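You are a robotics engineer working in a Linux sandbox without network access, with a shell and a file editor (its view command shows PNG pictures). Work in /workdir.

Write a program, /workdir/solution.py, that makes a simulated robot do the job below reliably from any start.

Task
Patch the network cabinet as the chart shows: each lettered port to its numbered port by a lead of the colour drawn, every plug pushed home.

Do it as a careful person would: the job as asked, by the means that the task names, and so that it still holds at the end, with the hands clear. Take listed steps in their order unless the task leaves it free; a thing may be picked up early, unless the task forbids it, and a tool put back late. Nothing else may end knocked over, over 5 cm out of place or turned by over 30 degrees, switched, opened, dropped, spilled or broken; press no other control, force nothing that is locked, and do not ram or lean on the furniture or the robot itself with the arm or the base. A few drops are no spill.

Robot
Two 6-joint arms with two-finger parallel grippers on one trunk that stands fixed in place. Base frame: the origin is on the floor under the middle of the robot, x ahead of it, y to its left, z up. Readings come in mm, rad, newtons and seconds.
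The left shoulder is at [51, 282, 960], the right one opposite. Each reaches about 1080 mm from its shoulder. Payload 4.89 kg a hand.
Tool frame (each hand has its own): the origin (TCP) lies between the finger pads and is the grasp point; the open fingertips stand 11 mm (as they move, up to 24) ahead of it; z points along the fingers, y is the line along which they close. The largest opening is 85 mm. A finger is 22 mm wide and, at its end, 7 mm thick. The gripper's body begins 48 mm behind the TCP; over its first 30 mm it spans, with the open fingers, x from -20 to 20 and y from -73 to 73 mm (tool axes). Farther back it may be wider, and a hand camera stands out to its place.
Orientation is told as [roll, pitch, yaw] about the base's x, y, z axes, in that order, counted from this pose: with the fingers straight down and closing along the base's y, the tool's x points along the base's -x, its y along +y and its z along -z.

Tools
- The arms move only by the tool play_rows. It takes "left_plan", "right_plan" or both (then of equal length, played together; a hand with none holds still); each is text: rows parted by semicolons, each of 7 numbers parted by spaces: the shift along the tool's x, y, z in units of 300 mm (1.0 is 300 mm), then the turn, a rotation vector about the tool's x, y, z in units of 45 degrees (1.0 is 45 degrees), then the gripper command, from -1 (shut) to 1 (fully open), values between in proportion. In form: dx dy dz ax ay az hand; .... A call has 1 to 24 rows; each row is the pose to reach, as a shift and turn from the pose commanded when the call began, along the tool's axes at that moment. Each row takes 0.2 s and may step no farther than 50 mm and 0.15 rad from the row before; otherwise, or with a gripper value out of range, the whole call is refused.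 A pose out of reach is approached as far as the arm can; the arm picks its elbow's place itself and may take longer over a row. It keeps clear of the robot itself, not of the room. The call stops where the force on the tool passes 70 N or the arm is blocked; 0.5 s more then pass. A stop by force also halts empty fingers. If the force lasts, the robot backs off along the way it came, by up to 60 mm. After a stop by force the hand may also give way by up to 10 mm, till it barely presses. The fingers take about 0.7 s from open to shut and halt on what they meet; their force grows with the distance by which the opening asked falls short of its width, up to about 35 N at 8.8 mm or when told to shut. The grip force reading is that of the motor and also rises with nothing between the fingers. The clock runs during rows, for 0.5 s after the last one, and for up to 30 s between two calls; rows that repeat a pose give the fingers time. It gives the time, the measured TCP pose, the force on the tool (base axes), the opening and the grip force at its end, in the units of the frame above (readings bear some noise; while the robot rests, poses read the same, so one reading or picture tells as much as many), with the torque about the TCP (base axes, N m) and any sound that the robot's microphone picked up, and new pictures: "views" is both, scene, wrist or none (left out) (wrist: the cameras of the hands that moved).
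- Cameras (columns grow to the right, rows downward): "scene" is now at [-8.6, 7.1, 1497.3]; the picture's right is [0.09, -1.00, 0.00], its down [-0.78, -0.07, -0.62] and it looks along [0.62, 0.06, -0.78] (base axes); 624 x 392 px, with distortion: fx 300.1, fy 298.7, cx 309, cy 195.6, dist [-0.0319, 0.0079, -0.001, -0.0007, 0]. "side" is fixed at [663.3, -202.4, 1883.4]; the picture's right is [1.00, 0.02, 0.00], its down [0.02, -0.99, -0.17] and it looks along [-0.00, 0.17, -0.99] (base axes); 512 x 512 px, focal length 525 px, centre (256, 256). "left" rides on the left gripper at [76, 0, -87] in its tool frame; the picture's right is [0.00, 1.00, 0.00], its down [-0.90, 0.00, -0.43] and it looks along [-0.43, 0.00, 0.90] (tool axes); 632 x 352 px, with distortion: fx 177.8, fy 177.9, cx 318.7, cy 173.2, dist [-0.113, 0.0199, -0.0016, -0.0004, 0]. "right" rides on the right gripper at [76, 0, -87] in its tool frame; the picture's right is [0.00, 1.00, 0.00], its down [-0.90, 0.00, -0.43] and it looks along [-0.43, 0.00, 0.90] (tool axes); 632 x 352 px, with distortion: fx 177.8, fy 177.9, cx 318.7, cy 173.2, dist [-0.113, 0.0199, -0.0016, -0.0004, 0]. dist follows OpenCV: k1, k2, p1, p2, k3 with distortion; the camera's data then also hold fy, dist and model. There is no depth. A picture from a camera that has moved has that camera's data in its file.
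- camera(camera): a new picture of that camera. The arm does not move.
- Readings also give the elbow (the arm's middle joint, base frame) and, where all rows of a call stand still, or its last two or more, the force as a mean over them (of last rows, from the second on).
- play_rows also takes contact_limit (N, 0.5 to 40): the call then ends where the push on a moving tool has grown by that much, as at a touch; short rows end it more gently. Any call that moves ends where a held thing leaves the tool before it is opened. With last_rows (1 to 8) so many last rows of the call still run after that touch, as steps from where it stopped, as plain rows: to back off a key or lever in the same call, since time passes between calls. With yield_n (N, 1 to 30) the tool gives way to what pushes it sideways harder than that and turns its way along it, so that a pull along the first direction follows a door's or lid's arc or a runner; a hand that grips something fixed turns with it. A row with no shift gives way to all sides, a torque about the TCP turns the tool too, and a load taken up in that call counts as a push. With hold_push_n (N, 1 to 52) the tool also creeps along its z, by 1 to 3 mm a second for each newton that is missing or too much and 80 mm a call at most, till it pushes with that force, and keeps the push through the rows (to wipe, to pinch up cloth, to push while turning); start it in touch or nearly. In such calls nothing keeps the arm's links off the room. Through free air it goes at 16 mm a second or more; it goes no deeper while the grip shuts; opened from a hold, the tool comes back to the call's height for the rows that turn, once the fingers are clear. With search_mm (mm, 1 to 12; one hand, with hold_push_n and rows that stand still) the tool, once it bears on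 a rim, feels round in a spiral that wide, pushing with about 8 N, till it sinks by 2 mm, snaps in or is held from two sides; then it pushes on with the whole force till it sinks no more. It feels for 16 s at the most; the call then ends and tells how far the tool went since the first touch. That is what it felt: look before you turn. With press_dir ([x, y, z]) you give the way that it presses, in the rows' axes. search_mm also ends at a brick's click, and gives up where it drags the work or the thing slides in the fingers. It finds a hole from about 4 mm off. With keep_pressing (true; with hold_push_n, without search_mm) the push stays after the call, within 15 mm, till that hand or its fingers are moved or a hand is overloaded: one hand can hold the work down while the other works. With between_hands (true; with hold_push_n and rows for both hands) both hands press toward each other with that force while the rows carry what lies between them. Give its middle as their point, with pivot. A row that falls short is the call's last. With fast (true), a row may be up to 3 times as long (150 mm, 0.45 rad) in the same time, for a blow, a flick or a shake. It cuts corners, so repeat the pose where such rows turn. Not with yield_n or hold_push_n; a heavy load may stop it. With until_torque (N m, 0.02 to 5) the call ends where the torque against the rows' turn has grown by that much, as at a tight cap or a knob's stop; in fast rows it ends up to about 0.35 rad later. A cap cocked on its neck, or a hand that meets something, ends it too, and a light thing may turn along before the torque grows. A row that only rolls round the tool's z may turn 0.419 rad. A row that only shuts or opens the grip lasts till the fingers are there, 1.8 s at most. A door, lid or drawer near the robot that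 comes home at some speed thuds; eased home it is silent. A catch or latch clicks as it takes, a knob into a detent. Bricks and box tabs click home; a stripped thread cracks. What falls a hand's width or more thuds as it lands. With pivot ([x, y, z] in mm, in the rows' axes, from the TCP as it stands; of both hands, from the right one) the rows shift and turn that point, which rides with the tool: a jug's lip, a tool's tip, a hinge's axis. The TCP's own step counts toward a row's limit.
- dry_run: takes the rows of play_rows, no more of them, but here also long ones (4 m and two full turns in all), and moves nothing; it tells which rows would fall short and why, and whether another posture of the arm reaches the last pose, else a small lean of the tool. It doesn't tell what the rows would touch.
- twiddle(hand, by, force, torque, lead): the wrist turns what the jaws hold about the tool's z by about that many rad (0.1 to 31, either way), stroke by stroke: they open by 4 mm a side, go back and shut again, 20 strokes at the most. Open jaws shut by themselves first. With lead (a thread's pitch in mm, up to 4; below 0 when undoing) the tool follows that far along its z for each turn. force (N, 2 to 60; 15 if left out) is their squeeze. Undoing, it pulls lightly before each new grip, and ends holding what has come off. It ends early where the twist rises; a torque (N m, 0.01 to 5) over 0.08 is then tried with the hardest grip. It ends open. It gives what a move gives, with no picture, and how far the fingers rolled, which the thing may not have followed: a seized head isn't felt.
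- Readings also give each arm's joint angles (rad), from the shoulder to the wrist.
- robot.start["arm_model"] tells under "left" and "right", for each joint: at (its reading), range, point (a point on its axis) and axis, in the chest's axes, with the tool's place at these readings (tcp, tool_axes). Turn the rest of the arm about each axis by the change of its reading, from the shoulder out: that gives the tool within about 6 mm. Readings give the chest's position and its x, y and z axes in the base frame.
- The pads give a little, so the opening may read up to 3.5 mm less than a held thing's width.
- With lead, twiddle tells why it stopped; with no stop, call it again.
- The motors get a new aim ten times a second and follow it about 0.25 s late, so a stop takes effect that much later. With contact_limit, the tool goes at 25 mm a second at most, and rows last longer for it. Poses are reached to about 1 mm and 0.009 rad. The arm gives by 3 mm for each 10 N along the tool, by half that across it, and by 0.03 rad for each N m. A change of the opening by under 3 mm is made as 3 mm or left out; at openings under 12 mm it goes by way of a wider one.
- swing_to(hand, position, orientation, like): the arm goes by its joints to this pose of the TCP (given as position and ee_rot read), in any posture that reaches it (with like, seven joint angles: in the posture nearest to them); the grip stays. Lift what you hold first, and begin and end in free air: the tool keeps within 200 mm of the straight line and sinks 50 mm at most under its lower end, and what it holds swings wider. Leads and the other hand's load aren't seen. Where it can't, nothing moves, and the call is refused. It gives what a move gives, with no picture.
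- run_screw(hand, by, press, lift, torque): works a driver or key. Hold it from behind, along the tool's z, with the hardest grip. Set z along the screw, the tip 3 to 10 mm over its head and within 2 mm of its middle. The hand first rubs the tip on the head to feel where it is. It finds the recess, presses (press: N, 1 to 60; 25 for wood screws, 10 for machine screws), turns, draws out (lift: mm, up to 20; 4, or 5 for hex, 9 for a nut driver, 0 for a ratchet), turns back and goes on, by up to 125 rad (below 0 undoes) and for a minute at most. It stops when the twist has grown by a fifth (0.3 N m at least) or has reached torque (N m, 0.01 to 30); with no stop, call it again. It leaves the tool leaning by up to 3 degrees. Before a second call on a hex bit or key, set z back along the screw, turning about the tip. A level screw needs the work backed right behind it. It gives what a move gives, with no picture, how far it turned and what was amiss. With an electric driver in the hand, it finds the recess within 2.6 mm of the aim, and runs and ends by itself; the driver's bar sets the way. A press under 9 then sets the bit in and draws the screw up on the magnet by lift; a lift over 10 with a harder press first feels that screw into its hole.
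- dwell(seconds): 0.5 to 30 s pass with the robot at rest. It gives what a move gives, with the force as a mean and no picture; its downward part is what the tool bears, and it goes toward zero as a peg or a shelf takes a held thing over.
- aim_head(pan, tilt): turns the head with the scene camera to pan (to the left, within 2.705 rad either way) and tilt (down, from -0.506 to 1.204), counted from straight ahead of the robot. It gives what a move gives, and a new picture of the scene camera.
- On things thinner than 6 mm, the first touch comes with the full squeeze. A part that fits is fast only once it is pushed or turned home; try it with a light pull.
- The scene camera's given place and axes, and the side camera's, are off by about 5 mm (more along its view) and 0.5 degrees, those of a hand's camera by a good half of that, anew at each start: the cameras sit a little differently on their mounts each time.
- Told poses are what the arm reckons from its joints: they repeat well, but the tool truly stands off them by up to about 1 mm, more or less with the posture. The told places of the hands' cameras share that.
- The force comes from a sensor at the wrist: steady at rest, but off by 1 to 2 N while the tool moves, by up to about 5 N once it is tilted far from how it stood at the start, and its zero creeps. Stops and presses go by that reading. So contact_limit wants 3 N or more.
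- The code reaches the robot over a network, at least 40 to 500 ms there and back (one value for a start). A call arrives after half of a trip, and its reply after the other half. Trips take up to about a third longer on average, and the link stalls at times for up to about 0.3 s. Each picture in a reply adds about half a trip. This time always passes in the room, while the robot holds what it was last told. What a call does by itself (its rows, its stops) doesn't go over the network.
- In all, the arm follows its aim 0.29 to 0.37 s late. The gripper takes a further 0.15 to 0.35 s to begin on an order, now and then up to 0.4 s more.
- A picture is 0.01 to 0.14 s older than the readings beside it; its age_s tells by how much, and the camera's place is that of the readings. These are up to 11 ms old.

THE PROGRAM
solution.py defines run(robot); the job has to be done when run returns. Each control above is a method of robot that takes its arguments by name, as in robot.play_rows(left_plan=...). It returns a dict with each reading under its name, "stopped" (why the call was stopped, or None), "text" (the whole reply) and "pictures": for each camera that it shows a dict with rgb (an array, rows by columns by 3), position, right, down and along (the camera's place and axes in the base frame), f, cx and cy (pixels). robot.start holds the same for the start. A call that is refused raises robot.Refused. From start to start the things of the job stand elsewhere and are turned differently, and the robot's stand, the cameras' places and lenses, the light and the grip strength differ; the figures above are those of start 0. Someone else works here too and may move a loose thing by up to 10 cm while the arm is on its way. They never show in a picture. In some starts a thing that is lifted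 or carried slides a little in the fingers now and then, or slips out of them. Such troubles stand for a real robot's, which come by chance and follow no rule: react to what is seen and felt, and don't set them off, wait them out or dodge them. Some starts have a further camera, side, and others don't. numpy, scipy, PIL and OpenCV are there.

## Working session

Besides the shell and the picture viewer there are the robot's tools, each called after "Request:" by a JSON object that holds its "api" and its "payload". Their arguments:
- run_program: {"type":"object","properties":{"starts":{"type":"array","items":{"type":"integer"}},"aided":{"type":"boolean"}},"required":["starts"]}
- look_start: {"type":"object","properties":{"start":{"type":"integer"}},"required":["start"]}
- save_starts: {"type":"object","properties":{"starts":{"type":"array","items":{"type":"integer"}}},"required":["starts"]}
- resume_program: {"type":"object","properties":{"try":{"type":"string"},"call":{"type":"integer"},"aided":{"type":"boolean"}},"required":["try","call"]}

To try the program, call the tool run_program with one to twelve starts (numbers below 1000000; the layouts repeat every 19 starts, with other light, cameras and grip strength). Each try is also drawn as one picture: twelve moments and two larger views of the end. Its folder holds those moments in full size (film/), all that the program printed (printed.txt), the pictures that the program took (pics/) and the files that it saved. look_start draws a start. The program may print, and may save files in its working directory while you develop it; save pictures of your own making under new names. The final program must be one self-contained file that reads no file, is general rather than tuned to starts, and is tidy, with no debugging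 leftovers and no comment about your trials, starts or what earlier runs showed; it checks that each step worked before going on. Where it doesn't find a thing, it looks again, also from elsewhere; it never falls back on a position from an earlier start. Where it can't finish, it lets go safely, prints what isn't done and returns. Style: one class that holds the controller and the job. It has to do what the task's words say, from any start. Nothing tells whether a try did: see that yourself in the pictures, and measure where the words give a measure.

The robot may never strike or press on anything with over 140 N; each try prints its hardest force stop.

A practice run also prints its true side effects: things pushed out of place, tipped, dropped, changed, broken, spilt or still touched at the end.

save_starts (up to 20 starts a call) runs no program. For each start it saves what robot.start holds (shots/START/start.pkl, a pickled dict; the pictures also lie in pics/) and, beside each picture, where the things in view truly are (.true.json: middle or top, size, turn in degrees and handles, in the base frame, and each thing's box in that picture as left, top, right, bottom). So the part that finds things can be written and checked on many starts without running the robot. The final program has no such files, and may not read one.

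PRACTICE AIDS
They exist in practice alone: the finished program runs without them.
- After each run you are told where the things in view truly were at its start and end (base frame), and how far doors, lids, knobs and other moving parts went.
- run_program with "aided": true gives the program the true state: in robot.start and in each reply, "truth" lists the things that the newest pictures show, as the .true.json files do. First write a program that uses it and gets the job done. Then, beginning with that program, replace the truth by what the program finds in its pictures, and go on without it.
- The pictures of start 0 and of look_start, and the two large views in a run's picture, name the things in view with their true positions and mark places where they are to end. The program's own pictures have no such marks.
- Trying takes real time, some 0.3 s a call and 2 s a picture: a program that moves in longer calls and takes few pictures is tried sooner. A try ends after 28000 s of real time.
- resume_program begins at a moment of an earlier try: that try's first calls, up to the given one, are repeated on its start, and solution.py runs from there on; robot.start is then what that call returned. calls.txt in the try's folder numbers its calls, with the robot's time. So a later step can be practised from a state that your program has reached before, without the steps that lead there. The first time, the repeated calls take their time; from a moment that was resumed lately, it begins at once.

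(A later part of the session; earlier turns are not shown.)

View /tmp/m.png

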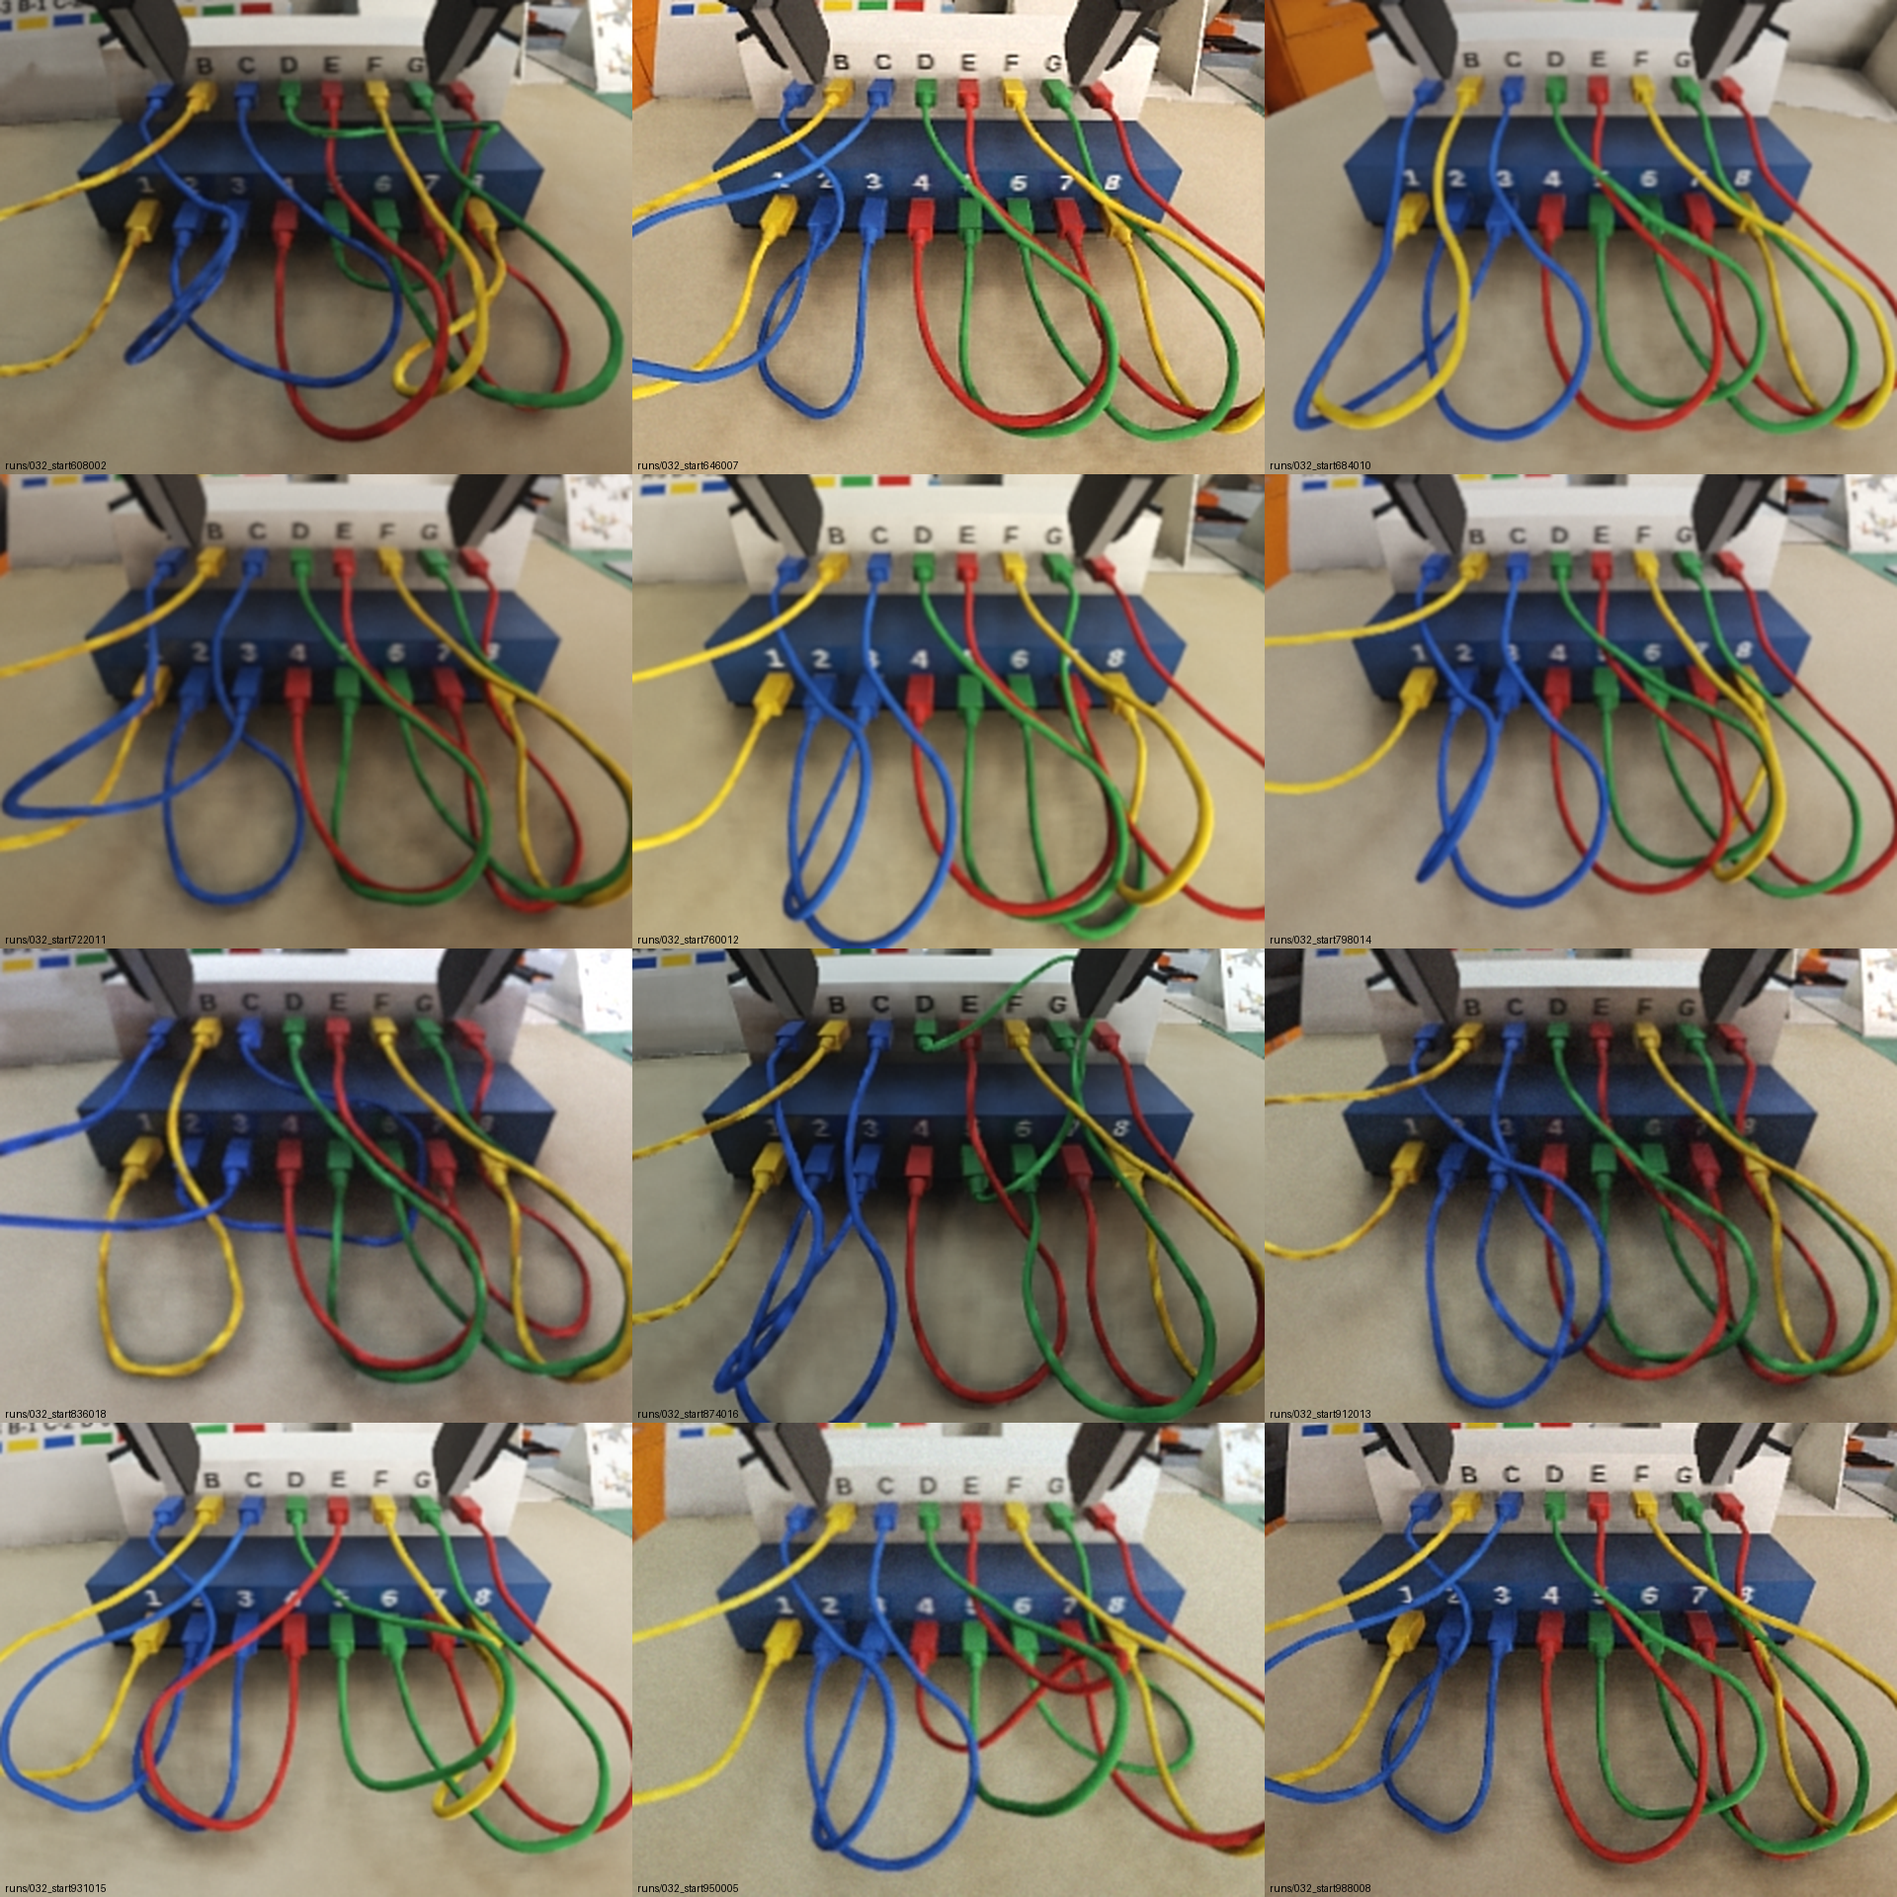

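View /tmp/c.png

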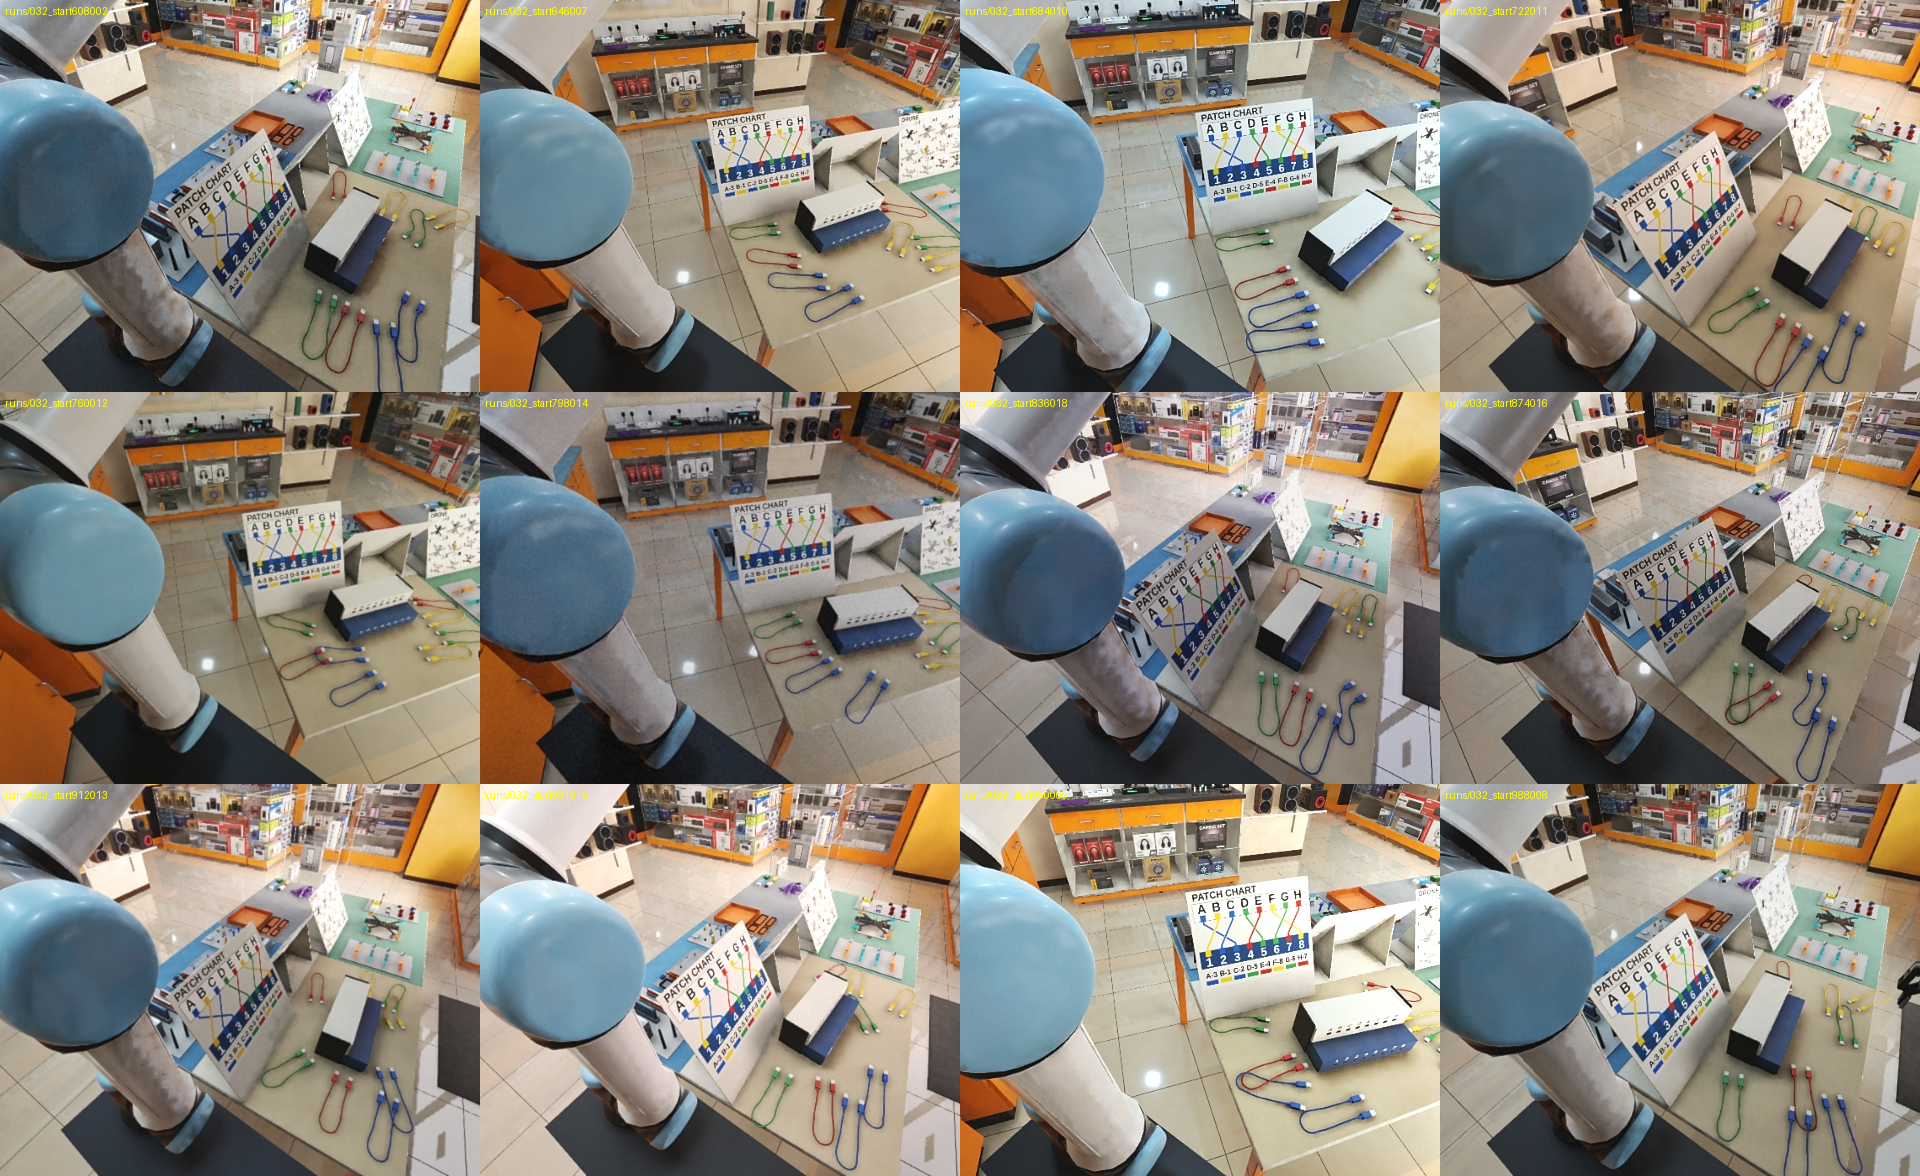

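```bash
cd /workdir && cmp solution.py final_v10.py && echo same && python3 -m py_compile solution.py && wc -l solution.py && grep -nE "open\(|imwrite|pickle|truth|DEV|\.save\(" solution.py; grep -nE "^class |^def " solution.py
```

```text
same
1500 solution.py
68:def turn(axis, angle):
72:def wrap(angle):
76:def heading_of(vector):
80:def ramp(value, low, high):
84:def without(things, unwanted):
88:def grid(xs, ys, zs):
92:def corners(box):
96:def in_base(frame, points):
101:def in_frame(frame, points):
105:def nudged(pose, change):
111:def angle_between(one, other):
115:def raised(pose, height):
119:def backed_off(pose, distance):
124:def tool_axes(heading, lean=0.0, roll=0.0):
129:def make_view(picture, mount=np.zeros(6)):
148:def seated(view, mount):
156:def project(view, points):
168:def on_level(view, pixels, height):
178:def sample(image, pixels, outside=0.0):
182:def peaks(image, size, least):
189:def placed(points, origins, headings):
196:def rows_of_eight(view):
217:def follow_lines(view, top, legend, colours):
235:def read_chart(view):
263:def find_cabinet(views, bench):
308:def spot_ports(view, cabinet, ports, reach):
332:def port_misses(view, cabinet, spots):
336:def fit_cabinet(views, rough, ports, mount, doubt):
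366:def track_cabinet(view, cabinet, ports):
379:def behind(view, cabinet, points, boxes=(SWITCH_BOX, PANEL_BOX)):
389:def find_plugs(view, cabinet, colour):
415:def distinct(plugs):
424:def same_plug(one, other, within=10.0):
429:def shows_boot(view, colour, pose):
434:def confirmed(plugs):
440:def outside(view, pose, points, pixels):
449:def plug_layers(view, pose, pixels, blur):
461:def plug_window(view, colour, pose, margin):
480:def fit_plug(views, colour, pose, freedom):
499:def fit_lying_plug(views, colour, pose):
511:def litter(view):
516:def crowding(views, pose, grip):
529:def follow_cable(view, cabinet, colour, start, ends):
569:def arm_posture(pose):
586:def reaches(pose, bend=0.2):
592:def hand_outline():
606:def gaps_to_cabinet(cabinet, points):
611:def clearance(cabinet, pose):
619:def tool_heading(pose):
626:def between(start, end, share):
634:def path_rows(waypoints, step):
644:def untwisted(pose, limit):
650:def within_reach(pose, bend=0.35, pivot=None):
663:def route(start, end):
669:def way_is_free(cabinet, start, end, margin):
675:def way_out(cabinet, pose, alongs):
686:def plan_grip(cabinet, pose, along=GRIP_PLACES[0], roll=0.0):
714:def zone_depth(places, link):
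720:def leeway(place, links):
726:def plan_links(chart, plugs):
754:class Patcher:
1499:def run(robot):
```

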